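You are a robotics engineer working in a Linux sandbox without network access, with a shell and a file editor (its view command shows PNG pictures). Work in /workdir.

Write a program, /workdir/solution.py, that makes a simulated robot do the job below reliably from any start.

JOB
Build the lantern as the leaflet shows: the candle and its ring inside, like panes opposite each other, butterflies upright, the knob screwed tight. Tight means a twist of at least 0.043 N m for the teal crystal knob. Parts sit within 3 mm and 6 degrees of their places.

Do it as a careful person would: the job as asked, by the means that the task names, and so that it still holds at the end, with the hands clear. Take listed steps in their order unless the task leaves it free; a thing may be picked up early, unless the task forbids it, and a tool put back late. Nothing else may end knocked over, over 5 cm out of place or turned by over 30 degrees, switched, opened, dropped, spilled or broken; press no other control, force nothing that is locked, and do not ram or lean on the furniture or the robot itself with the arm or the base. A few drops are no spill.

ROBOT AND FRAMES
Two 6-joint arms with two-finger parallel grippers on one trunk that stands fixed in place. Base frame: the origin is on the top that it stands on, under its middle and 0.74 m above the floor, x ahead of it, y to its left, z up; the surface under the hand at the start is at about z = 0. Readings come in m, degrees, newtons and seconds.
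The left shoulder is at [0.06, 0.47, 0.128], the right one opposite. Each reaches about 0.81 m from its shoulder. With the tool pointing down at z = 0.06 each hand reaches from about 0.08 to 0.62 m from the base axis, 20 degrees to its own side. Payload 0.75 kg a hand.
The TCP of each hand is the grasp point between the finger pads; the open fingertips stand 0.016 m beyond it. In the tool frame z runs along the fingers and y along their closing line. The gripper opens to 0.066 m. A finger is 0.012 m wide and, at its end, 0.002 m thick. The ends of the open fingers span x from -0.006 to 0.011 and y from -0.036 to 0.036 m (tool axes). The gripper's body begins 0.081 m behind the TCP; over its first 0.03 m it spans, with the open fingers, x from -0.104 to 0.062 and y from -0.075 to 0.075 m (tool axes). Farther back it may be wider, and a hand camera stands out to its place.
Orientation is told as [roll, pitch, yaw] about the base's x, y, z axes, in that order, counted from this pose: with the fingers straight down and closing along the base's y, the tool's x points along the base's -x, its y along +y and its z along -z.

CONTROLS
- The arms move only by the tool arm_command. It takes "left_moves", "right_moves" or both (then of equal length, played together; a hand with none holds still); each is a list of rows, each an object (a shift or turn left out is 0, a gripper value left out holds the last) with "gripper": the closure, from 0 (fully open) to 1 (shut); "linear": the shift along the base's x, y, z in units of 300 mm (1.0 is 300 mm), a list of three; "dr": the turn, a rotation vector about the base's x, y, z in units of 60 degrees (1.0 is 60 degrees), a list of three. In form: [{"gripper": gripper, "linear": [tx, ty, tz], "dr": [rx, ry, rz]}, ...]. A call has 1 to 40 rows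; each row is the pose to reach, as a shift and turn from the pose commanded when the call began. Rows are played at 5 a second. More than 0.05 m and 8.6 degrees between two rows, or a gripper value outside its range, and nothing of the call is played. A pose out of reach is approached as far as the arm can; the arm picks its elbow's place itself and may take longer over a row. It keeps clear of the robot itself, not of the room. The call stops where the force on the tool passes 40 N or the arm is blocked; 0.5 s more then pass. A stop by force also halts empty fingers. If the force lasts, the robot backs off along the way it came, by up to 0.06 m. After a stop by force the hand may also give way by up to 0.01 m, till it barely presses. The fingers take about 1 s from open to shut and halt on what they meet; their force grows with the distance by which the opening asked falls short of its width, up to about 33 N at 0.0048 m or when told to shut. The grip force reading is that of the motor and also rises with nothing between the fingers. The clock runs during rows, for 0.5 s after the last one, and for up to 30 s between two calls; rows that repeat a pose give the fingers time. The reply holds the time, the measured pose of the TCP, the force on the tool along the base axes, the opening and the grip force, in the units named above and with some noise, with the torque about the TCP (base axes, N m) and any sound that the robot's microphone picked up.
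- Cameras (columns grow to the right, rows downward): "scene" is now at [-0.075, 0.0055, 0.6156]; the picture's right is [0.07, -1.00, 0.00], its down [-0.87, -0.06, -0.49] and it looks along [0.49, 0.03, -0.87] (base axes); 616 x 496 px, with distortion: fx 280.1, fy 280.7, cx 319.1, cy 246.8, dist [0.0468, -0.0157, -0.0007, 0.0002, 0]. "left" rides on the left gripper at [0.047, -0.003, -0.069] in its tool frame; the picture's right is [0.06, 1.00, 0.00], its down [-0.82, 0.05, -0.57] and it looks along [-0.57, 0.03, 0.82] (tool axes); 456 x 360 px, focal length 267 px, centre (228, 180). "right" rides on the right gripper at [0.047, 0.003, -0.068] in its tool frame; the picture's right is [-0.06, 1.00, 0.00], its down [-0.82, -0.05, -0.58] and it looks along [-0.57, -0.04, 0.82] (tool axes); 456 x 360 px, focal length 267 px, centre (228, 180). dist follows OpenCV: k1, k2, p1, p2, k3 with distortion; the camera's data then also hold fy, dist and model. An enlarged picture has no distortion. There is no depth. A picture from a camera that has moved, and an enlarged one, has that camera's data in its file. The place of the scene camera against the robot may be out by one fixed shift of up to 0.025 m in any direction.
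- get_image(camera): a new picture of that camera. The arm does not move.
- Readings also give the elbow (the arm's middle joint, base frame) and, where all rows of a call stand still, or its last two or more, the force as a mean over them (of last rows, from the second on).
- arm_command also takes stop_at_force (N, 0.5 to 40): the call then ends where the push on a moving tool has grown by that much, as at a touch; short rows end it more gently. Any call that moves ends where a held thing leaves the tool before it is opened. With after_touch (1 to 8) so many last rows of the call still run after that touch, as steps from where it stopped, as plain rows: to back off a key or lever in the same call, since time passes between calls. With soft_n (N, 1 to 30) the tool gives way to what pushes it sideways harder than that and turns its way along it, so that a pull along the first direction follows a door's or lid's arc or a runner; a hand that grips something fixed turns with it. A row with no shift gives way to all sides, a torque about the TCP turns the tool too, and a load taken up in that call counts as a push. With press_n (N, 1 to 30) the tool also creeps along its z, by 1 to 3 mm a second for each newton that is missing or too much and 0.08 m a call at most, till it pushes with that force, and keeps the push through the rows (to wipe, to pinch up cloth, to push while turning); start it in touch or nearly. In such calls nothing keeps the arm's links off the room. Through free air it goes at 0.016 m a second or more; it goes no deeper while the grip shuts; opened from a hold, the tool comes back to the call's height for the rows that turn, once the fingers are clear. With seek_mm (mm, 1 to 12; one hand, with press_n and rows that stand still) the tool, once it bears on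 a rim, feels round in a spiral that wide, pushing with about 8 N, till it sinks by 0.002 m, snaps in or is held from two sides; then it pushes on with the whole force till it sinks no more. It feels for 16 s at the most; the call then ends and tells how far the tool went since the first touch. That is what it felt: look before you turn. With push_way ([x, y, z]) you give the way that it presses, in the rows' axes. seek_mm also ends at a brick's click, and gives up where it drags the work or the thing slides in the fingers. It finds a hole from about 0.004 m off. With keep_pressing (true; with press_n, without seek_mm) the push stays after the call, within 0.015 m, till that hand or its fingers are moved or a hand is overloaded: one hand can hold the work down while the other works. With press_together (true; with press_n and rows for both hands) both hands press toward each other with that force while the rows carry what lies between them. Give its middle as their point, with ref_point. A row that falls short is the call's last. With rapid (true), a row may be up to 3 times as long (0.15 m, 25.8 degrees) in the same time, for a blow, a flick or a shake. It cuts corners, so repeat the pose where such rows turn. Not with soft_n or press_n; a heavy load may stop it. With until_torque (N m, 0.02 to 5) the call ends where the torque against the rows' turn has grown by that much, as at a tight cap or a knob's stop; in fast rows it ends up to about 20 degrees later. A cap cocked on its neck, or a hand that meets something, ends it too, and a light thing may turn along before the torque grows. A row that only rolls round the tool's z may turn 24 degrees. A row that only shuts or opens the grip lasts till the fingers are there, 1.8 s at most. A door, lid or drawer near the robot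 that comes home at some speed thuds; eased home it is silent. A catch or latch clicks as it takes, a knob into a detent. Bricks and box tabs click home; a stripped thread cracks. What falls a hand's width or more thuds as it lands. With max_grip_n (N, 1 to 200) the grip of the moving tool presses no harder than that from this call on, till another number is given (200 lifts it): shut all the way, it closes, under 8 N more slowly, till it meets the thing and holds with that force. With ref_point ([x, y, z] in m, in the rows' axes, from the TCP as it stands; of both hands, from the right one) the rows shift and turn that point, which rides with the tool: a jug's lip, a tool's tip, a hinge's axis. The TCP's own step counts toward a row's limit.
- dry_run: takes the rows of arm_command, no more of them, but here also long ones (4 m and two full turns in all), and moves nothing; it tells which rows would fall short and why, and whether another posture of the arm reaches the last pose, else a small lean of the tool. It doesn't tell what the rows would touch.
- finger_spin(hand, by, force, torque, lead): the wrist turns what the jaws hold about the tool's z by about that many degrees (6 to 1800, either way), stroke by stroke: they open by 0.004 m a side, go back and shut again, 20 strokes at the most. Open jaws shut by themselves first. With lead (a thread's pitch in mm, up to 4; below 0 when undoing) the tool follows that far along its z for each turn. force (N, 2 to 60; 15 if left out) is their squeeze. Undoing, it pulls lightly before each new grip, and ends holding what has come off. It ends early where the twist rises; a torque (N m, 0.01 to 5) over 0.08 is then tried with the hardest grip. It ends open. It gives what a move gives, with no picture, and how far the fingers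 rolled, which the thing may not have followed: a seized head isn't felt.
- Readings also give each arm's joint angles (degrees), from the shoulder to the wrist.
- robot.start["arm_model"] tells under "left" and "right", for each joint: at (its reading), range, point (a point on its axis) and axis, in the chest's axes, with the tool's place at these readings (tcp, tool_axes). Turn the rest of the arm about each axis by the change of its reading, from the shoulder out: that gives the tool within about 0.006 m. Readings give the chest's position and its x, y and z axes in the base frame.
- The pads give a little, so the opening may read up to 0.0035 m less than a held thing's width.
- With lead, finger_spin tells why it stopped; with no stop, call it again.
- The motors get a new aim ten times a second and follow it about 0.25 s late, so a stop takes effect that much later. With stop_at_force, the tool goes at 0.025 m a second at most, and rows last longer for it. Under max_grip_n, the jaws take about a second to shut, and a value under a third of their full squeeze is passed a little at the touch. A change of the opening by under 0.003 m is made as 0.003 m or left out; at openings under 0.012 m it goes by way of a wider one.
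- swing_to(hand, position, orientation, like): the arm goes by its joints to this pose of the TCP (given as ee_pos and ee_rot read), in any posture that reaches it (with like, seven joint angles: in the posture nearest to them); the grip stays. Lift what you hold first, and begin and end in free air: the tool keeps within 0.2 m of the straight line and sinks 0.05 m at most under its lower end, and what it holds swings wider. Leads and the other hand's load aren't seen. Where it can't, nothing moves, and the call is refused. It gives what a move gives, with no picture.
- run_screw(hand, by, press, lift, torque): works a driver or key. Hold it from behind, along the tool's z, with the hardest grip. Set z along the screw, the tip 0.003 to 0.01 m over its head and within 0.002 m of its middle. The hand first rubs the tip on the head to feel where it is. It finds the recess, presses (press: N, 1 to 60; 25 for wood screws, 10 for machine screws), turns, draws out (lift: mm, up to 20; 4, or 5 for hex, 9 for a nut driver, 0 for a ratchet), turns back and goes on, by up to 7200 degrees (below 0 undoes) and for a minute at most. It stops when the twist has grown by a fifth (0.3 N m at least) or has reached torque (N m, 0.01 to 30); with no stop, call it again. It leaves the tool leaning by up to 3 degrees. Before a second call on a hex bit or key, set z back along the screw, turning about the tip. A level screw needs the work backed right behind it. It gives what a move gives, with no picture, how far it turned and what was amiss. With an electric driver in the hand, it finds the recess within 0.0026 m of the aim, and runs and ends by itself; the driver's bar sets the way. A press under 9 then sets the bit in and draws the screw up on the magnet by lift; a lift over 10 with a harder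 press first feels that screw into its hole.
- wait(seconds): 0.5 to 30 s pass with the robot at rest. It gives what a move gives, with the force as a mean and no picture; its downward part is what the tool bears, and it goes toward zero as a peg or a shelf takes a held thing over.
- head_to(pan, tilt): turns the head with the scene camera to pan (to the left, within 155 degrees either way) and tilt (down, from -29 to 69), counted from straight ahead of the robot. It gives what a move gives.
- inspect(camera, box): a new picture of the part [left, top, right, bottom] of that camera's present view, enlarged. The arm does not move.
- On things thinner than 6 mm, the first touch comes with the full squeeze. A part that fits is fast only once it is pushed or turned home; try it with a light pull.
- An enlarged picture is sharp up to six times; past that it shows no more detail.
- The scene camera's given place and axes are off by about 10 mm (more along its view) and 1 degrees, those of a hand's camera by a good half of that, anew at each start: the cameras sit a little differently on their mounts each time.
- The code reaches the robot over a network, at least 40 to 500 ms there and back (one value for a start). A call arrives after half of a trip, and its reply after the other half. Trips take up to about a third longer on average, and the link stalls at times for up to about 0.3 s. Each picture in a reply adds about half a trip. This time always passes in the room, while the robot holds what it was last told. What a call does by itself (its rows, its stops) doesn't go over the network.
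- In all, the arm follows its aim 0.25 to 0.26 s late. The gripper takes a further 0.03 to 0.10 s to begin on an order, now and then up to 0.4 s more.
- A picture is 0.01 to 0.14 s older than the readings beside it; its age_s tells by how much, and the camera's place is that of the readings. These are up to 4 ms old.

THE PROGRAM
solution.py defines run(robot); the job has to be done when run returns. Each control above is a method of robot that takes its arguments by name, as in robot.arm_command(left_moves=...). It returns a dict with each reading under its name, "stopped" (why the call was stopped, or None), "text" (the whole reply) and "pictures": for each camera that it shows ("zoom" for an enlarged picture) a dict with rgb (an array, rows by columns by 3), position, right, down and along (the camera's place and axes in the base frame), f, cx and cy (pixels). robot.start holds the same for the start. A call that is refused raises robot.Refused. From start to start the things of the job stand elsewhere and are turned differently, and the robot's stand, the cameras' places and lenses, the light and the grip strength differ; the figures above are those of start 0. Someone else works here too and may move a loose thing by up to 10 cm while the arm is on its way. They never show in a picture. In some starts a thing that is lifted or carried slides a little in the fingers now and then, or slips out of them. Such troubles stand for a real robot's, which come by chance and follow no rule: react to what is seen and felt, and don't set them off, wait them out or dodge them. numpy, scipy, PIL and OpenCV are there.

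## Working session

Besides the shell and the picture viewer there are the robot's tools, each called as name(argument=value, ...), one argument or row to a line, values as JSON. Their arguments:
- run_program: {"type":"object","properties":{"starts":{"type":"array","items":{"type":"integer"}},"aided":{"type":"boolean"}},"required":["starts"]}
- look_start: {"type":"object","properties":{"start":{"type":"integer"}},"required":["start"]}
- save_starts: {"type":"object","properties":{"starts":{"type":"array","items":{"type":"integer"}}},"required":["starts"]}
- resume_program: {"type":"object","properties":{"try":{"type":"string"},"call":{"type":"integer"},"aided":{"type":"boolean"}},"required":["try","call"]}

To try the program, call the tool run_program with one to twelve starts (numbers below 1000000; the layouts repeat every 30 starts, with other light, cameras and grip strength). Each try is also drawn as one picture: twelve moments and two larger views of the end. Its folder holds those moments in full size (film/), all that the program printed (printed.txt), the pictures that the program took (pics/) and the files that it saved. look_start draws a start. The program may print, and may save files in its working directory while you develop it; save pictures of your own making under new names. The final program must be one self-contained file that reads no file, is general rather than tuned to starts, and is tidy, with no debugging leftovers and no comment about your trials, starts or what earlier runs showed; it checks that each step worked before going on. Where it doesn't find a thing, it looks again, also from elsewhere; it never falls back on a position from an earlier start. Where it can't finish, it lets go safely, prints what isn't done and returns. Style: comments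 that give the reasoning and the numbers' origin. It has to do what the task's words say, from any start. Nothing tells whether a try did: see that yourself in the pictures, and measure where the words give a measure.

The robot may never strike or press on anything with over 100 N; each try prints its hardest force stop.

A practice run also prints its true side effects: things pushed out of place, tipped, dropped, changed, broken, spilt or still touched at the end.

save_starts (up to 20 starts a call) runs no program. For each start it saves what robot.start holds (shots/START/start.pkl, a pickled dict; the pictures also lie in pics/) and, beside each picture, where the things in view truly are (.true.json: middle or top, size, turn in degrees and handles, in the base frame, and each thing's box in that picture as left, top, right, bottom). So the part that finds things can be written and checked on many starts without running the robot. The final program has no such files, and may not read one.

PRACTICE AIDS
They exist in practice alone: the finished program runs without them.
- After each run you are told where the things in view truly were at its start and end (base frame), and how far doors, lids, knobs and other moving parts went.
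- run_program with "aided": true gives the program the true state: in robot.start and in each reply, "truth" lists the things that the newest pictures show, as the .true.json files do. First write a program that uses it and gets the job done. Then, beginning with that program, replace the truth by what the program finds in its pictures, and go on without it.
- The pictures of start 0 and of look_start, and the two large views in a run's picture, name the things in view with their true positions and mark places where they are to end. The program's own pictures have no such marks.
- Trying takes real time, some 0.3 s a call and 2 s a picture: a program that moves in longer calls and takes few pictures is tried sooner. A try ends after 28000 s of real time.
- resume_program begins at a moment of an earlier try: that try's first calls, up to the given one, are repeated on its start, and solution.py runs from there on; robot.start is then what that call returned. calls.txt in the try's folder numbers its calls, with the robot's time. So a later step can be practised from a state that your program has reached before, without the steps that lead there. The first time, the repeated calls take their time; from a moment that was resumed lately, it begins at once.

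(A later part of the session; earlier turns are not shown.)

```bash
cd /workdir && cat src/c_vision.py src/f_find.py
```

```text
# --------------------------------------------------------------------------------------- vision

DIRECTIONS = 8  # edge directions told apart in a coarse search


def read_camera(picture):
    camera = shift(*picture['position'])
    axes = np.transpose([picture[axis] for axis in ('right', 'down', 'along')])
    camera[:3, :3] = Rotation.from_matrix(axes).as_matrix()
    return camera


class View:
    """A hand camera's picture, with that arm's joints and the solids of both arms at that moment."""

    def __init__(self, picture, arm, arms):
        self.rgb, self.f = picture['rgb'], picture['f']
        self.centre = np.array([picture['cx'], picture['cy']]) - 0.5  # pixel k spans k to k + 1
        self.size = np.array(self.rgb.shape[1::-1])
        self.arm, self.arms = arm, arms
        self.joints = arm.backward(read_camera(picture) @ inverse(arm.mount))
        self.camera = arm.camera_on(arm.tool_at(self.joints))
        # A root lifts the edges of dark things; the blur calms the grain.
        self.image = cv2.GaussianBlur(16 * np.sqrt(self.rgb.astype(np.float32) + 16), (0, 0), 0.9)
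        self.slope_x, self.slope_y = (cv2.Sobel(self.image, -1, *order, scale=1 / 8) for order in ((1, 0), (0, 1)))
        self.slope = np.sqrt((self.slope_x ** 2 + self.slope_y ** 2).mean(2))
        # The flattest third of a picture shows only grain; an edge stands well above that.
        self.faint = 0.5 + 2.5 * np.percentile(self.slope, 33)
        self.free = None

    @property
    def eye(self):
        return self.camera[:3, 3]

    def project(self, points):
        """Pixels and depths of points."""
        local = (points - self.eye) @ self.camera[:3, :3]
        depth = np.maximum(local[..., Z], 1 * MM)
        return self.centre + self.f * local[..., :2] / depth[..., None], depth

    def hide(self, solids):
        """Notes how far each pixel sees before it meets an arm or one of these solids."""
        free = np.full(self.size[::-1] // 2, 9, np.float32)
        for solid in self.arms + solids:
            pixels = self.project(solid.points)[0] / 2
            (left, top), (right, bottom) = np.clip([pixels.min(0), pixels.max(0) + 1], 0, self.size // 2).astype(int)
            grid = np.mgrid[top:bottom, left:right][::-1].reshape(2, -1).T
            rays = np.c_[(2 * grid + 0.5 - self.centre) / self.f, np.ones(len(grid))] @ self.camera[:3, :3].T
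            patch = free[top:bottom, left:right]
            np.minimum(patch, solid.entry(self.eye, rays).reshape(patch.shape), out=patch)
        free[[0, -1]] = free[:, [0, -1]] = 0
        self.free = cv2.erode(free, np.ones((3, 3))).repeat(2, 0).repeat(2, 1)

    def index(self, pixels):
        """Flat indices of pixels; those outside the picture go to its border, which sees nothing."""
        whole = np.clip(pixels + 0.5, 0, self.size - 1).astype(np.int32)
        return whole[..., Y] * self.size[X] + whole[..., X]

    def sees(self, points):
        pixels, depth = self.project(points)
        return self.free.ravel()[self.index(pixels)] > depth - 8 * MM

    def colours(self, points):
        """The colours at those of the points that are in view."""
        return self.rgb.reshape(-1, 3)[self.index(self.project(points[self.sees(points)])[0])]

    def edge_maps(self, slack):
        """For each direction, how surely an edge runs within slack pixels, less what clutter gives."""
        doubled = np.arctan2(2 * (self.slope_x * self.slope_y).sum(2), (self.slope_x ** 2 - self.slope_y ** 2).sum(2))
        rows, columns = np.indices(doubled.shape, np.float32)
        across, down = np.cos(doubled / 2), np.sin(doubled / 2)
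        sure = self.slope ** 2 / (self.slope ** 2 + np.float32(self.faint) ** 2 * 2)
        for side in (1, -1):
            sure *= self.slope >= cv2.remap(self.slope, columns + side * across, rows + side * down, cv2.INTER_LINEAR)
        disc = cv2.getStructuringElement(cv2.MORPH_ELLIPSE, (2 * slack + 1,) * 2)
        maps = []
        for k in range(DIRECTIONS):
            aligned = ((1 + np.cos(doubled - np.float32(2 * np.pi * k / DIRECTIONS))) / 2) ** 4
            near = cv2.GaussianBlur(cv2.dilate(sure * aligned, disc), (0, 0), slack / 2)
            maps.append(near - 0.6 * cv2.blur(near, (12 * slack + 1,) * 2))
        return np.array(maps).reshape(DIRECTIONS, -1)

    def outline(self, points, tangents):
        """Pixels, depths and the unit normals in the picture of edge points."""
        pixels, depth = self.project(points)
        run = self.project(points + 0.1 * MM * tangents)[0] - pixels
        return pixels, depth, np.c_[-run[:, Y], run[:, X]] / (np.linalg.norm(run, axis=1, keepdims=True) + 1e-9)

    def nearest_edges(self, pixels, normals, reach):
        """How far along each normal the likeliest edge lies, and how sure it is (0 to 1)."""
        steps = np.arange(-2 * reach, 2 * reach + 0.1, 0.5)
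        spots = (pixels[:, None] + normals[:, None] * steps[:, None]).astype(np.float32)
        slope_x, slope_y = (cv2.remap(slope, spots, None, cv2.INTER_CUBIC) for slope in (self.slope_x, self.slope_y))
        nx, ny = normals.T[:, :, None, None]
        across = np.sqrt(((slope_x * nx + slope_y * ny) ** 2).mean(2))
        along = np.sqrt(((slope_x * ny - slope_y * nx) ** 2).mean(2))[:, 1:-1]
        before, here, after = across[:, :-2], across[:, 1:-1], across[:, 2:]
        strength = np.maximum(here - along, 0) * (here > before) * (here >= after)
        best = np.arange(len(pixels)), (np.sqrt(strength) * np.exp(-0.5 * (steps[1:-1] / reach) ** 2)).argmax(1)
        vertex = (after - before)[best] / (2 * np.maximum((2 * here - before - after)[best], 1e-6))
        sure = strength[best] ** 2 / (strength[best] ** 2 + (self.faint / 2) ** 2)
        return steps[1:-1][best[1]] + 0.5 * np.clip(vertex, -1, 1), sure


def scan(shape, poses, shifts, view, slack):
    """Scores each pose, moved by each of the shifts, by how much of its outline lies near edges."""
    middles = np.array([shape.middle(pose) for pose in poses])
    centres, distances = view.project(middles)
    maps = view.edge_maps(int(np.clip(slack * view.f / np.median(distances) + 0.5, 1, 6)))
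    scores = []
    for pose, middle, centre, distance in zip(poses, middles, centres, distances):
        points, tangents = shape.edges(pose, view.eye)
        few = slice(None, None, len(points) // 70 + 1)
        pixels, depth, normals = view.outline(points[few], tangents[few])
        direction = np.round(np.arctan2(normals[:, Y], normals[:, X]) / np.pi * DIRECTIONS).astype(int)
        # A short shift of the thing moves each point's picture in inverse proportion to its depth.
        moves = view.project(middle + shifts)[0] - centre
        index = view.index(pixels + moves[:, None] * (distance / depth)[:, None])
        seen = view.free.ravel()[index] > depth - 8 * MM
        # The added count keeps a pose that hardly shows from winning by chance.
        scores.append((maps[direction % DIRECTIONS, index] * seen).sum(1) / (seen.sum(1) + 20))
    return np.array(scores)


def fit(shape, pose, views, frame, spread, reach=2 * MM):
    """Draws a pose onto the edges in the views. Returns it with the share of its outline that is met.

    spread is how far the pose may be expected to shift along, and turn about, the frame's axes.
    """
    def posed(change):
        return frame @ motion(change * spread) @ inverse(frame) @ pose

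    change = np.zeros(6)
    for width in (reach, reach, reach / 2, 0.5 * MM, 0.5 * MM):
        current = posed(change)
        nudges = [posed(change + nudge) @ inverse(current) for nudge in 0.01 * np.eye(6)]
        found = []
        for view in views:
            points, tangents = shape.edges(current, view.eye)
            shown = view.sees(points)
            if shown.sum() < 8:
                continue
            pixels, depth, normals = view.outline(points[shown], tangents[shown])
            scale = view.f / np.median(depth)
            offsets, sure = view.nearest_edges(pixels, normals, max(width * scale, 1.2))
            rates = [((view.project(apply(nudge, points[shown]))[0] - pixels) * normals).sum(1) / 0.01
                     for nudge in nudges]
            # An edge is placed to a third of a pixel, and the shapes are true to a quarter of a mm.
            found.append(np.c_[np.c_[np.transpose(rates), offsets] / np.hypot(0.35, width / 2 * scale), sure])
        if not found:
            return pose, 0.0
        found = np.vstack(found)
        rates, offsets, sure = found[:, :6], found[:, 6], found[:, 7]
        step = np.zeros(6)
        for _ in range(6):
            # Neighbouring points err alike, so four of them count as one; outliers fade (Cauchy).
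            weighted = rates.T * sure / 4 / (1 + (offsets - rates @ step) ** 2)
            step = np.linalg.solve(weighted @ rates + np.eye(6), weighted @ offsets - change)
        change = change + step
    met = sure * (np.abs(offsets - rates @ step) < 2.5)
    return posed(change), met.sum() / (len(met) + 8)


def grid(half, pitch, first=(1, 0, 0), second=(0, 1, 0)):
    """Shifts that cover a square, spanned by two directions."""
    steps = np.arange(-round(half / pitch), round(half / pitch) + 1) * pitch
    return np.array(list(itertools.product(steps, steps))) @ np.array([first, second], float)


# ------------------------------------------------------------------------- calibrating, finding

# Spreads for fit(), in level axes about a thing's middle.
ANYHOW = np.r_[[4 * MM] * 3, 4 * DEG, 4 * DEG, 8 * DEG]
LEANING = np.r_[4 * MM, 4 * MM, 1 * MM, 5 * DEG, 5 * DEG, 8 * DEG]
LEVEL = np.r_[4 * MM, 4 * MM, 0.4 * MM, 0.2 * DEG, 0.2 * DEG, 8 * DEG]
SEEN = 0.55  # things in plain view meet 0.7 to 0.9 of their outline, chance fits under 0.45
# Points whose views cover the part of the bench that the hands can reach, the middle first.
LOOKOUTS = [(0.30, -0.02), (0.42, -0.10), (0.40, -0.33), (0.27, -0.37), (0.16, -0.28), (0.07, -0.20), (0.18, -0.12),
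            (0.16, 0.05), (0.04, 0.18), (0.16, 0.22), (0.28, 0.30), (0.40, 0.22)]
BENCH_MIDDLE, BENCH_REACH = np.array([0.27, 0, 0]), 0.48
TILE = 44 * MM  # within this a thing's picture keeps its form, so that scan() need only shift it


def peaks(scores, poses, shifts, count):
    """The best-scoring poses of a scan, without their close neighbours."""
    best = []
    for k in np.argsort(-scores.max(1))[:20 * count]:
        pose = shift(*shifts[scores[k].argmax()]) @ poses[k]
        if len(best) < count and all((apart(pose, earlier) > (8 * MM, 25 * DEG)).any() for earlier in best):
            best.append(pose)
    return best


def best_of(fits):
    return max(fits, key=lambda pair: pair[1], default=(None, 0))


def nearest_twin(shape, pose, reference):
    return min(shape.twins(pose), key=lambda twin: apart(twin, reference)[1])


class Sighting:
    """Where 24 points on the edges of a thing showed in a view."""

    def __init__(self, thing, seen_at, view):
        seen_at = nearest_twin(thing.shape, seen_at, thing.pose)
        points, tangents = thing.shape.edges(seen_at, view.eye)
        shown = np.flatnonzero(view.sees(points))
        shown = shown[np.linspace(0, len(shown) - 1, 24).astype(int)]
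        self.thing, self.view, self.points = thing, view, apply(inverse(seen_at), points[shown])
        self.pixels, _, self.normals = view.outline(points[shown], tangents[shown])

    def misses(self):
        """How many pixels off those edges the present calibration puts the points."""
        view, arm = self.view, self.view.arm
        local = apply(inverse(arm.camera_on(arm.tool_at(view.joints))) @ self.thing.pose, self.points)
        return ((view.centre + view.f * local[:, :2] / local[:, 2:] - self.pixels) * self.normals).sum(1)


class Finder(Bench):
    """Finds things with the hand cameras."""

    def __init__(self, robot):
        super().__init__(robot)
        self.candle, self.ring, self.roof, self.knob = (Thing(shape) for shape in (CANDLE, RING, ROOF, KNOB))
        self.posts, self.panes = ([Thing(shape) for _ in SLOTS] for shape in (POST, PANE))
        self.things += [self.candle, self.ring, *self.posts, *self.panes, self.roof, self.knob]
        self.sightings = []

    # ---- calibration

    def spot_base(self, view, near, reach):
        """The base's pose as a camera sees it whose own pose is still off by centimetres, or None."""
        view.hide([])
        poses = [shift(*(near + tile)) @ shift(z=lift * MM) @ turn(Z, yaw * DEG)
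                 for tile in grid(reach, TILE) for lift in (-16, 0, 16, 32) for yaw in range(0, 90, 6)]
        shifts = grid(TILE / 2, 4 * MM)
        fits = []
        for pose in peaks(scan(BASE, poses, shifts, view, 3 * MM), poses, shifts, 8):
            for width in (5 * MM, 2 * MM):
                pose, share = fit(BASE, pose, [view], shift(*BASE.middle(pose)), 3 * ANYHOW, width)
            fits.append((pose, share))
        pose, share = best_of(fits)
        return pose if share > 0.68 else None  # the roof, as wide but without a cup, gets up to 0.6

    def find_base_roughly(self):
        for x, y in LOOKOUTS:
            target = np.array([x, y, 0])
            pose = self.spot_base(self.look_down(target, 0.33), target, 4 * TILE)
            if pose is not None:
                self.place(self.base, pose)
                return
        raise Trouble('the base is nowhere to be seen')

    def sight_base(self, arm, count):
        """Pictures of the base from postures as unlike each other as possible."""
        obstacles, target = self.obstacles(), self.base.middle
        postures = np.array([arm.joints_for(tool) for tool, _, _ in
                             self.viewpoints(arm, target, (0.2, 0.25, 0.3, 0.35), range(-50, 21, 10))])
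        postures = postures[[gap(arm.solids(joints, FULLY_OPEN), obstacles) > 20 * MM for joints in postures]]
        chosen = [self.chance.integers(len(postures))]
        while len(chosen) < count:
            unlike = np.linalg.norm((postures[:, None] - postures[chosen]) * (3, 3, 3, 2, 2, 1), axis=2)
            chosen.append(unlike.min(1).argmax())
        self.send_to_rest(self.other(arm))
        sightings = []
        for joints in sorted(postures[chosen], key=lambda joints: joints[5]):
            self.travel(arm, arm.tool_at(joints), FULLY_OPEN)
            view = self.view(arm, around(BASE, self.base.pose, 35 * MM))
            pose = self.spot_base(view, target * (1, 1, 0), TILE)
            if pose is not None:
                sightings.append(Sighting(self.base, pose, view))
        return sightings

    def adjust(self, sightings):
        """Fits both arms' errors and the places of the things sighted; returns each sighting's miss in pixels."""
        def misses(values):
            for arm, errors in zip(self.arms, values[:unknowns].reshape(2, -1)):
                arm.errors = errors * ERROR_SPREAD
            for thing, (x, y, yaw) in zip(things, values[unknowns:].reshape(-1, 3)):
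                thing.pose = shift(x, y, BOARD_TOP if thing is self.base else 0) @ turn(Z, yaw)
            return np.array([sighting.misses() for sighting in sightings])

        things, unknowns = list({sighting.thing: None for sighting in sightings}), 2 * len(ERROR_SPREAD)
        values = np.concatenate([arm.errors / ERROR_SPREAD for arm in self.arms]
                                + [(*thing.pose[:2, 3], heading(thing.pose)) for thing in things])
        trust = 1
        for tolerated in (8, 3, 1, 1):
            # A point is good to 0.6 pixels. Sightings that stay far off are given less and less weight.
            values = least_squares(lambda v: np.r_[(misses(v) * trust).ravel() / 0.6, v[:unknowns]], values,
                                   x_scale='jac', max_nfev=4).x
            miss = np.sqrt((misses(values) ** 2).mean(1))
            trust = 1 / (1 + (miss[:, None] / tolerated) ** 2)
        return miss

    def calibrate(self):
        """Finds the base and calibrates the arms on it; 7 views give 42 numbers for each arm's 20 errors."""
        for arm in self.arms:
            arm.errors = np.zeros(len(ERROR_SPREAD))
        self.find_base_roughly()
        self.sightings = [sighting for arm in self.arms for sighting in self.sight_base(arm, 7)]
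        misses = self.adjust(self.sightings) if self.sightings else []
        agreeing = [sighting.view.arm for sighting, miss in zip(self.sightings, misses) if miss < 1.5]
        if min(agreeing.count(arm) for arm in self.arms) < 5:
            raise Trouble('the sightings of the base do not agree')

    # ---- finding

    def screen(self, thing, view):
        """Lets all other things hide what lies behind them in the view; returns their solids."""
        others = self.solids(but=[thing, *self.riders(thing)]) + [self.leaflet()]
        view.hide(others)
        return others

    def candidates(self, thing, attitude, view, centre, reach):
        """Poses, with their shares, at which the view may show a loose thing within reach of a point."""
        def shows(spot):
            if angle_between(view.eye - spot, UP) > 45 * DEG and reach:
                return False
            colours = np.vstack([view.colours(spot + shifts + (0, 0, z * MM)) for z in (20, 55)])
            return (shape.colour(colours).sum() if shape.colour else len(colours)) > 8

        def levels(spot):
            over = [top.high[Z] * (top.distance(spot + shifts + (0, 0, top.high[Z] - 4 * MM)) < 0) for top in tops]
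            return np.unique(np.max(over, axis=0))

        shape, others = self.look_of(thing), self.screen(thing, view)
        tops = BOARD.at(self.board.pose) + ([] if thing is self.base else BASE.at(self.base.pose)[:1])
        # A large thing is sought in steps twice as coarse. Turns go by two steps at its rim.
        tile = TILE * (2 if shape.radius > 60 * MM else 1)
        pitch, shifts = tile / 12, grid(tile / 2, tile / 12)
        span = 2 * np.pi / (shape.folds if attitude is UPRIGHT else 1)
        yaws = np.linspace(0, span, int(span * shape.radius / (2 * pitch)) + 1, endpoint=False)
        poses = [shift(spot[X], spot[Y], level) @ turn(Z, yaw) @ attitude
                 for spot in centre * (1, 1, 0) + grid(reach, tile) if shows(spot)
                 for level in levels(spot) for yaw in yaws]
        guesses = peaks(scan(shape, poses, shifts, view, 0.7 * pitch), poses, shifts, 6) if poses else []
        return [(pose, share) for pose, share in (self.refine(shape, guess, view) for guess in guesses)
                if share > 0.8 * SEEN and gap(shape.at(pose), others) > -5 * MM]

    @staticmethod
    def refine(shape, pose, view):
        """Fits a thing at rest: level on the top under it, unless it clearly leans, as over an edge."""
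        level = fit(shape, pose, [view], shift(*shape.middle(pose)), LEVEL, 3 * MM)
        leaning = fit(shape, level[0], [view], shift(*shape.middle(pose)), LEANING, 3 * MM)
        pose, share = leaning if leaning[1] > level[1] + 0.06 else level
        if shape.colour:
            passed = shape.colour(view.colours(apply(pose, shape.swatch)))
            share *= min(1, 2 * passed.sum() / (len(passed) + 1))
        return pose, share

    def look_closely(self, thing, attitude, guess):
        """The pose near a guess that two close views from different sides agree on, or None."""
        shape, views, poses = self.look_of(thing), [], []
        for _ in range(2):
            views.append(self.look_down(shape.middle(guess), 0.27, around(shape, guess, 30 * MM), views))
            found = self.candidates(thing, attitude, views[-1], shape.middle(guess), 0)
            if not found:
                return None
            poses += [pose for pose, _ in found]
        fits = [[self.refine(shape, pose, view) for view in views] for pose in poses]
        pose, share = best_of((first[0], (first[1] + second[1]) / 2) for first, second in fits
                              if apart(first[0], second[0])[0] < 8 * MM)
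        return pose if share > SEEN else None

    def confirm(self, thing, views, centre, reach):
        """Follows up what the views suggest within reach of a point. Tells whether the thing was found."""
        shape = thing.shape
        for attitude in ATTITUDES[shape]:
            guesses = [guess for view in views for guess in self.candidates(thing, attitude, view, centre, reach)]
            for _ in range(2):
                if guesses:
                    guess = best_of(guesses)[0]
                    pose = self.look_closely(thing, attitude, guess)
                    if pose is not None:
                        self.place(thing, pose if thing.pose is None else nearest_twin(shape, pose, thing.pose))
                        return True
                    guesses = [pair for pair in guesses
                               if np.linalg.norm(shape.middle(pair[0]) - shape.middle(guess)) > 25 * MM]
        return False

    def overview(self):
        """Views of the whole bench; no two rounds are alike, so the fingers hide other places."""
        return [self.look_down(np.r_[spot + self.chance.uniform(-25, 25, 2) * MM, 0], 0.33) for spot in LOOKOUTS]

    def find_board(self, views):
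        """Finds the board, which faces the robot. Its edges carry the calibration out over the whole bench."""
        for view in views:
            view.hide(self.solids(but=[self.board]))
        poses = [shift(*(BENCH_MIDDLE + tile)) @ turn(Z, yaw * DEG)
                 for tile in grid(4 * TILE, 2 * TILE) for yaw in np.arange(-15, 16, 1.5)]
        shifts = grid(TILE, 7 * MM)
        scores = sum(scan(BOARD, poses, shifts, view, 5 * MM) for view in views[::2])
        pose, _ = best_of(fit(BOARD, pose, views, shift(*pose[:3, 3]), LEVEL * (1, 1, 0, 0, 0, 1), 5 * MM)
                          for pose in peaks(scores, poses, shifts, 4))
        self.place(self.board, pose)
        self.fill_racks()
        sightings = list(self.sightings)
        for view in views:
            view.hide(self.solids(but=[self.board]))
            seen_at, share = fit(BOARD, pose, [view], shift(*view.eye), np.r_[[3 * MM] * 3, [0.5 * DEG] * 3], 4 * MM)
            if share > SEEN:
                sightings.append(Sighting(self.board, seen_at, view))
        if len(sightings) < len(self.sightings) + len(views) / 2:
            raise Trouble('the sightings of the board do not agree')
        self.adjust(sightings)
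        self.fill_racks()
        for view in views:
            view.camera = view.arm.camera_on(view.arm.tool_at(view.joints))

    def fill_racks(self):
        """Notes the posts and panes in their slots, which are 13 and 18 mm deep."""
        for post, (x, y) in zip(self.posts, POST_SLOTS):
            self.place(post, self.board.pose @ shift(x * MM, y * MM, 17 * MM))
        for pane, (x, y) in zip(self.panes, PANE_SLOTS):
            self.place(pane, self.board.pose @ shift(x * MM, y * MM, 14 * MM) @ turn(Z, np.pi / 2))
        for part in self.posts + self.panes:
            part.on = self.board

    def sort_panes(self, views):
        """Above its butterfly a pane is grey, so the two panes that are least red there are the teal ones."""
        def redness(pane):
            colours = np.vstack([view.colours(apply(pane.pose, PANE.swatch)) for view in views
                                 if abs(apply(inverse(pane.pose), view.eye)[Y]) > 60 * MM] + [np.empty((0, 3))])
            if not len(colours):
                raise Trouble('the face of a pane was not in view')
            return np.median(colours[:, 0] / (colours[:, 1] + 1.0))

        views = views + [self.look_down(self.panes[k].middle, 0.27) for k in (0, -1)]
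        for view in views:
            view.hide(self.solids())
        for k, pane in enumerate(sorted(self.panes, key=redness)):
            pane.shape = PANE if k < 2 else BUTTERFLY

    def survey(self):
        """Finds the board and the parts. A part that it misses is searched for when its turn comes."""
        views = self.overview()
        self.find_board(views)
        self.sort_panes(views)
        for thing in (self.roof, self.candle, self.ring, self.knob):
            self.confirm(thing, views, BENCH_MIDDLE, BENCH_REACH)
        self.surveyed = True

    def search(self, thing):
        """Finds a lost thing: first around its last place, if it had one, then anywhere."""
        views = []
        while thing.pose is not None and len(views) < 3:
            views.append(self.look_down(thing.middle * (1, 1, 0), 0.33, unlike=views))
        if not (views and self.confirm(thing, views, thing.middle, 0.15)
                or self.confirm(thing, self.overview(), BENCH_MIDDLE, BENCH_REACH)):
            raise Trouble(f'the {thing.name} is nowhere to be seen')
```

```bash
cd /workdir && cat src/g_plan.py src/h_hands.py
```

```text
# ------------------------------------------------------------------------------------- planning

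# How each part is handled, in mm. The fingers take it at `height` above its foot, where it is `width`
# across, with that point `depth` beyond the TCP, but with no fingertip below `floor`. It first meets
# the lantern at `entry` above its seat.
Handling = collections.namedtuple('Handling', 'height width depth floor entry')
HANDLING = {shape: Handling(*np.multiply(sizes, MM)) for shape, sizes in {
    BASE: (23, 48, 13, 20, 0), CANDLE: (34, 38, 6, 10, 6), RING: (6, 48, 12, 1.5, 46), POST: (92, 16, 6, 20, 13),
    PANE: (84, 3, 6, 20, 107), BUTTERFLY: (84, 3, 6, 20, 107), ROOF: (33, 32, 10, 26, 9.5),
    KNOB: (23.5, 27, 9, 5, 4)}.items()}
STAND_OFF = 35 * MM  # drawn back by this much, the fingertips are clear of any of the parts
LIFT = 35 * MM  # twice the depth of the deepest rack
HOVER = 30 * MM  # above the entry; clears the pegs on the posts, and the flame, which is 21 mm high
# Angles in degrees between the fingers and a part's axis; the large ones are for parts that lie.
TILTS = [0] + [side * tilt for side in (1, -1) for tilt in (12, 24, 35, 45, 55, 66, 78, 90, 105)]

# grasp is the tool's pose in the part's axes; source and target are the twins of its poses to be used.
Plan = collections.namedtuple('Plan', 'cost arm thing tilt grasp source target')


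def grasp_on(shape, tilt):
    handling = HANDLING[shape]
    grasp = shift(z=handling.height) @ pointing(0, tilt) @ shift(z=-handling.depth)
    return raised(grasp, max(handling.floor - apply(grasp, square(12, 16))[:, Z].min(), 0))


def opening_for(shape, play):
    return min(HANDLING[shape].width + 2 * play, FULLY_OPEN)


def strain(joints):
    """Grows as the arm stretches, leans back, straightens its wrist or winds it up."""
    _, shoulder, _, roll, pitch, spin = joints / DEG
    excess = (shoulder - 20) / 30, (-15 - shoulder) / 30, (40 - pitch) / 25, abs(roll) / 150, (abs(spin) - 90) / 120
    return np.sum(np.maximum(excess, 0) ** 2)


class Planner(Finder):
    """Chooses the arm and the grasp with which a part gets from one pose to another."""

    def __init__(self, robot):
        super().__init__(robot)
        self.tried = collections.Counter()

    def easiest_twin(self, arm, thing, pose, grasp, play, rise):
        """The cost of working on a part at a pose with that grasp, and the twin for which it is least."""
        shape, options = thing.shape, []
        for twin in shape.twins(pose):
            tool = twin @ grasp
            postures = [arm.joints_for(each) for each in (tool, tool @ shift(z=-STAND_OFF), raised(tool, rise))]
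            # The fingers must close level, or one of them would strike the top that the part is on.
            level = abs(tool[Z, Y]) < np.sin(9 * DEG)
            if level and angle_between(tool[:3, Z], -UP) < 70 * DEG and all(map(arm.allows, postures)):
                options.append((max(map(strain, postures)) + 0.5 * (1 + tool[Z, Z]), postures, twin))
        best, opening = (np.inf, None), opening_for(shape, play)
        obstacles = self.obstacles(but=[thing]) if options else []
        for cost, postures, twin in sorted(options, key=lambda option: option[0]):
            if cost < best[0] and gap(arm.solids(postures[0], opening), obstacles, 1 * MM) > -0.5 * MM:
                # Room to spare is judged 6 mm higher, so that the top underneath does not count.
                postures[0] = arm.joints_for(raised(twin @ grasp, 6 * MM))
                room = min(gap(arm.solids(joints, opening), obstacles, 8 * MM) for joints in postures)
                cost += 2 * (1 - room / (8 * MM)) ** 2
                if room > 1 * MM and cost < best[0]:
                    best = cost, twin
        return best

    def plans(self, thing, source, target, shallower=0.0):
        """All ways to bring a part from one pose to another, the easiest first; a shallower grip if need be."""
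        plans = []
        for arm, tilt in itertools.product(self.arms, TILTS):
            grasp = grasp_on(thing.shape, tilt * DEG) @ shift(z=-shallower)
            put, there = self.easiest_twin(arm, thing, target, grasp, 7 * MM, HANDLING[thing.shape].entry + HOVER)
            if there is not None:
                pick, here = self.easiest_twin(arm, thing, source, grasp, 11 * MM, LIFT)
                if here is not None:
                    # A way that has failed gives place to the next best.
                    cost = pick + put + 0.5 * self.tried[arm, thing, tilt]
                    plans.append(Plan(cost, arm, thing, tilt, grasp, here, there))
        if plans or shallower:
            return sorted(plans, key=lambda plan: plan.cost)
        return self.plans(thing, source, target, 3 * MM)

    def free_places(self, thing, near, attitude, room):
        """Poses on the bare board with room around them, the nearest to a point first."""
        top, *racks = BOARD.at(self.board.pose)
        others = racks + self.solids(but=[self.board, thing])
        for offset in sorted(grid(0.2, 10 * MM), key=np.linalg.norm):
            pose = shift(near[X] + offset[X], near[Y] + offset[Y], BOARD_TOP) @ attitude
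            solids = thing.shape.at(pose)
            footprint = np.vstack([solid.points for solid in solids]) * (1, 1, 0) + UP * BOARD_TOP / 2
            if (all(top.distance(footprint + side).max() < 0 for side in grid(room, room))
                    and gap(solids, others, room) >= room):
                yield pose

    def relay(self, thing, target):
        """For a part that lies the wrong way round: the plan that lays it where it can be taken, or None."""
        options = []
        for arm, attitude in itertools.product(self.arms, ATTITUDES[thing.shape]):
            near = (arm.rest[:3, 3] + BENCH_MIDDLE) / 2
            for yaw in range(0, 360, 360 if attitude is UPRIGHT else 45):
                for place in itertools.islice(self.free_places(thing, near, turn(Z, yaw * DEG) @ attitude, 40 * MM), 1):
                    for onward in self.plans(thing, place, target)[:1]:
                        options += [(plan, -plan.cost - onward.cost) for plan in self.plans(thing, thing.pose, place)]
        return best_of(options)[0]


# ------------------------------------------------------------------------------------- handling

# Spreads for fit(), in tool axes: between the pads a part can slide and pivot, but do little else.
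IN_FINGERS = np.r_[3 * MM, 1.5 * MM, 3 * MM, 1 * DEG, 5 * DEG, 1.5 * DEG]
# What is left of a camera's error after the calibration.
CAMERA_DOUBT = np.r_[[1.5 * MM] * 3, [0.25 * DEG] * 3]
CLEARLY = 0.06  # so much more of its outline has to be met before a thing is believed to have moved


class Handler(Planner):
    """Picks parts up and puts them in."""

    @staticmethod
    def holds(arm):
        """Shut on nothing, the fingers read under half a millimetre; on a pane, nearly two."""
        return arm.reading('opening') > 0.8 * MM

    # ---- picking up

    def eye_up(self, arm, thing, pose):
        """The pose of a thing expected just ahead of the hand, by the hand's own camera."""
        shape, middle = thing.shape, shift(*thing.shape.middle(pose))
        view = self.view(arm, around(shape, pose, 15 * MM))
        self.screen(thing, view)
        poses = [middle @ turn(Z, yaw * DEG) @ inverse(middle) @ pose for yaw in (0, -8, 8, -16, 16)]
        shifts = grid(12 * MM, 1.5 * MM)
        moved = best_of(self.refine(shape, guess, view)
                        for guess in peaks(scan(shape, poses, shifts, view, 1 * MM), poses, shifts, 2))
        unmoved = self.refine(shape, pose, view)
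        pose, share = moved if moved[1] > unmoved[1] + CLEARLY else unmoved
        if share < 0.8 * SEEN:
            thing.lost, thing.on = True, None
            raise Trouble(f'the {thing.name} is not where it should be')
        return pose

    def reach_for(self, arm, thing, pose, grasp):
        """Brings the open fingers round a thing, after a last look from the stand-off."""
        self.make_room(arm, arm.solids(arm.joints_for(pose @ grasp)))
        self.travel(arm, pose @ grasp @ shift(z=-STAND_OFF), opening_for(thing.shape, 11 * MM))
        for _ in range(3):
            pose = self.eye_up(arm, thing, pose)
            self.place(thing, pose)
            if apart(arm.tool, pose @ grasp @ shift(z=-STAND_OFF))[0] < 5 * MM:
                break
            arm.line(pose @ grasp @ shift(z=-STAND_OFF), 10 * MM)
        if not arm.line_up(pose @ grasp, -(pose @ grasp)[:3, Z], 1 * MM):
            self.let_go(arm, thing.shape)
            raise Trouble(f'the fingers met something on their way to the {thing.name}')
        arm.line(pose @ grasp, free=False)

    def close_on(self, arm, shape, force=200):
        """The pads give by up to 3.5 mm, so the opening may read that much less than the width."""
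        if not (-5 * MM < arm.grip(0, force) - HANDLING[shape].width < 4 * MM and self.holds(arm)):
            self.let_go(arm, shape)
            raise Trouble(f'the fingers missed the {shape.name}')

    @staticmethod
    def let_go(arm, shape):
        tool, arm.load = arm.tool, None
        arm.grip(max(opening_for(shape, 7 * MM), arm.reading('opening')))
        arm.line(tool @ shift(z=-STAND_OFF), 10 * MM)

    def pick(self, plan, lift=LIFT):
        arm, thing = plan.arm, plan.thing
        self.tried[arm, thing, plan.tilt] += 1
        self.reach_for(arm, thing, plan.source, plan.grasp)
        self.close_on(arm, thing.shape)
        arm.load, arm.in_hand, thing.on = thing, inverse(arm.tool) @ thing.pose, None
        arm.line(raised(arm.tool, lift), 8 * MM)

    # ---- watching

    def register(self, view):
        """Corrects a view's camera so that the lantern is where it is noted; only their relation matters."""
        loads = [solid for arm in self.arms if arm.load for solid in arm.load.shape.at(arm.held)]
        view.hide(self.solids(but=[self.base, *self.riders(self.base)]) + loads)
        seen, share = fit(self.look_of(self.base), self.base.pose, [view], shift(*self.base.middle),
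                          CAMERA_DOUBT, 2.5 * MM)
        if share < 0.7 * SEEN or apart(seen, self.base.pose)[0] > 5 * MM:
            self.base.lost = True
            raise Trouble('the lantern is not where it was')
        view.camera = self.base.pose @ inverse(seen) @ view.camera
        view.hide(self.solids())
        return view

    def watch(self, arm, seat, unlike=None):
        """The other hand's view of the load and its seat; from a new side if views are given to differ from."""
        shape, watcher = arm.load.shape, self.other(arm)
        mouth = raised(seat, HANDLING[shape].entry)
        points = np.vstack([around(shape, arm.held, 10 * MM), *(apply(mouth, square(70, z)) for z in (0, -25))])
        if unlike is None:
            return self.register(self.view(watcher, points))
        foot = shape.solids[0].points
        foot = foot[foot[:, Z] < 1 * MM][::3]
        key_points = np.vstack([apply(raised(mouth, height), foot) for height in (2 * MM, HOVER, HOVER + 20 * MM)])
        way_down = [solid for height in np.arange(0, HANDLING[shape].entry + HOVER, 50 * MM)
                    for solid in arm.solids(arm.joints_for(raised(seat, height) @ inverse(arm.in_hand)))]
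        return self.register(self.look_across(watcher, key_points, points, way_down + arm.solids(loaded=True), unlike))

    @staticmethod
    def gauge(arm, views, slide):
        """Measures the load's pose; it may have pivoted between the pads, or slid that far."""
        shape, tool = arm.load.shape, arm.tool
        pads = tool @ shift(z=HANDLING[shape].depth)
        poses = [pads @ turn(Y, pivot * DEG) @ inverse(pads) @ arm.held for pivot in np.arange(-30, 31, 1.5)]
        shifts = grid(slide, 1.5 * MM, tool[:3, X], tool[:3, Z])
        scores = sum(scan(shape, poses, shifts, view, 1 * MM) for view in views)
        moved = best_of(fit(shape, pose, views, pads, IN_FINGERS) for pose in peaks(scores, poses, shifts, 4))
        unmoved = fit(shape, arm.held, views, pads, IN_FINGERS)
        pose, share = moved if moved[1] > unmoved[1] + CLEARLY else unmoved
        if share < 0.6 * SEEN:
            raise Trouble(f'the {shape.name} cannot be made out in the hand')
        return pose

    def sunk(self, arm, seat, height):
        """Whether the other hand's camera sees the load at most that high over its seat, and in line with it."""
        offset = difference(seat, self.gauge(arm, [self.watch(arm, seat)], 3 * MM))
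        return offset[Z] < height and np.linalg.norm(offset[:2]) < 4 * MM and np.linalg.norm(offset[3:5]) < 6 * DEG

    def stands_at(self, part, seat, within):
        """Whether a view from the side shows a part at that place in the lantern; up to three are tried."""
        shape, views, part.on, part.lost = part.shape, [], None, True
        key_points = apply(seat, shape.points[::len(shape.points) // 40])
        for arm in (*self.arms[::-1], self.arms[1]):
            self.send_to_rest(self.other(arm))
            views.append(self.register(self.look_across(arm, key_points, around(shape, seat, 35 * MM), (), views)))
            pose, share = fit(shape, seat, views[-1:], shift(*shape.middle(seat)), ANYHOW * (0.3, 0.3, 1, 0.3, 0.3, 2))
            if share > SEEN and apart(pose, seat)[0] < within:
                self.place(part, seat)
                part.on = self.base
                return True
        return False

    # ---- putting in

    @staticmethod
    def lower(arm, seat, height, step):
        """Lowers the load in steps to a height over its seat, or until it stays behind; returns how high it is.

        The arm is a spring of about 0.6 N a millimetre, so a few millimetres of lag are a light push.
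        """
        aim = arm.held[Z, 3] - seat[Z, 3]
        while aim > height and arm.held[Z, 3] - seat[Z, 3] < aim + 3 * MM + step / 3:
            aim = max(aim - step, height)
            arm.line(raised(seat, aim) @ inverse(arm.in_hand), 5 * MM, free=False)
        return arm.held[Z, 3] - seat[Z, 3]

    def enter(self, arm, seat, aim):
        """Lowers the hovering load into its seat. Tells whether it is felt and seen to be home."""
        entry = HANDLING[arm.load.shape].entry
        if not arm.line_up(raised(aim, entry) @ inverse(arm.in_hand), UP, 0.5 * MM, arm.in_hand):
            return False
        inside = max(entry - 12 * MM, -1 * MM)
        height = self.lower(arm, aim, inside, 3 * MM)
        if height > inside + 6 * MM:
            return False
        if entry > 20 * MM:
            # A pane that catches on a post pivots in the fingers without holding the hand back.
            if not self.sunk(arm, seat, entry - 5 * MM) or self.lower(arm, aim, 5 * MM, 15 * MM) > 13 * MM:
                return False
            height = self.lower(arm, aim, -1 * MM, 6 * MM)
        if height > 1.5 * MM:
            arm.press(4)
        return arm.held[Z, 3] - seat[Z, 3] < 3 * MM and self.sunk(arm, seat, min(entry / 2, 3 * MM))

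    def insert(self, arm, seat):
        """Fits the load to the lantern. Whatever else happens, it is not left half in."""
        part, hover = arm.load, HANDLING[arm.load.shape].entry + HOVER
        self.travel(arm, raised(seat, hover) @ inverse(arm.in_hand))
        for attempt in range(5):
            views = []
            for _ in range(2):
                views.append(self.watch(arm, seat, views))
            arm.in_hand = inverse(arm.tool) @ self.gauge(arm, views, 30 * MM)
            # Should the same aim fail twice, the fault is in the aim; so then it is varied.
            aim, home = shift(*self.chance.normal(0, 0.8 * MM * (attempt > 1), 2)) @ seat, False
            try:
                arm.line(raised(aim, hover - 10 * MM) @ inverse(arm.in_hand), 10 * MM)
                home = self.enter(arm, seat, aim)
            finally:
                if not home:
                    arm.line(raised(arm.tool, hover - difference(seat, arm.held)[Z]), 8 * MM)
            if home:
                self.place(part, seat)
                part.on = self.base
                self.let_go(arm, part.shape)
                self.eye_up(arm, part, seat)
                return
        raise Trouble(f'the {part.name} does not go in')

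    def set_down(self, arm, pose):
        """Lowers the load, which is over that pose, until it rests."""
        thing = arm.load
        arm.line_up(pose @ inverse(arm.in_hand), UP, 1 * MM, arm.in_hand)
        self.lower(arm, pose, -3 * MM, 3 * MM)
        self.place(thing, pose)
        self.let_go(arm, thing.shape)
        self.place(thing, self.eye_up(arm, thing, pose))

    def carry_to(self, arm, pose):
        self.travel(arm, raised(pose, LIFT) @ inverse(arm.in_hand))
        self.set_down(arm, pose)
```

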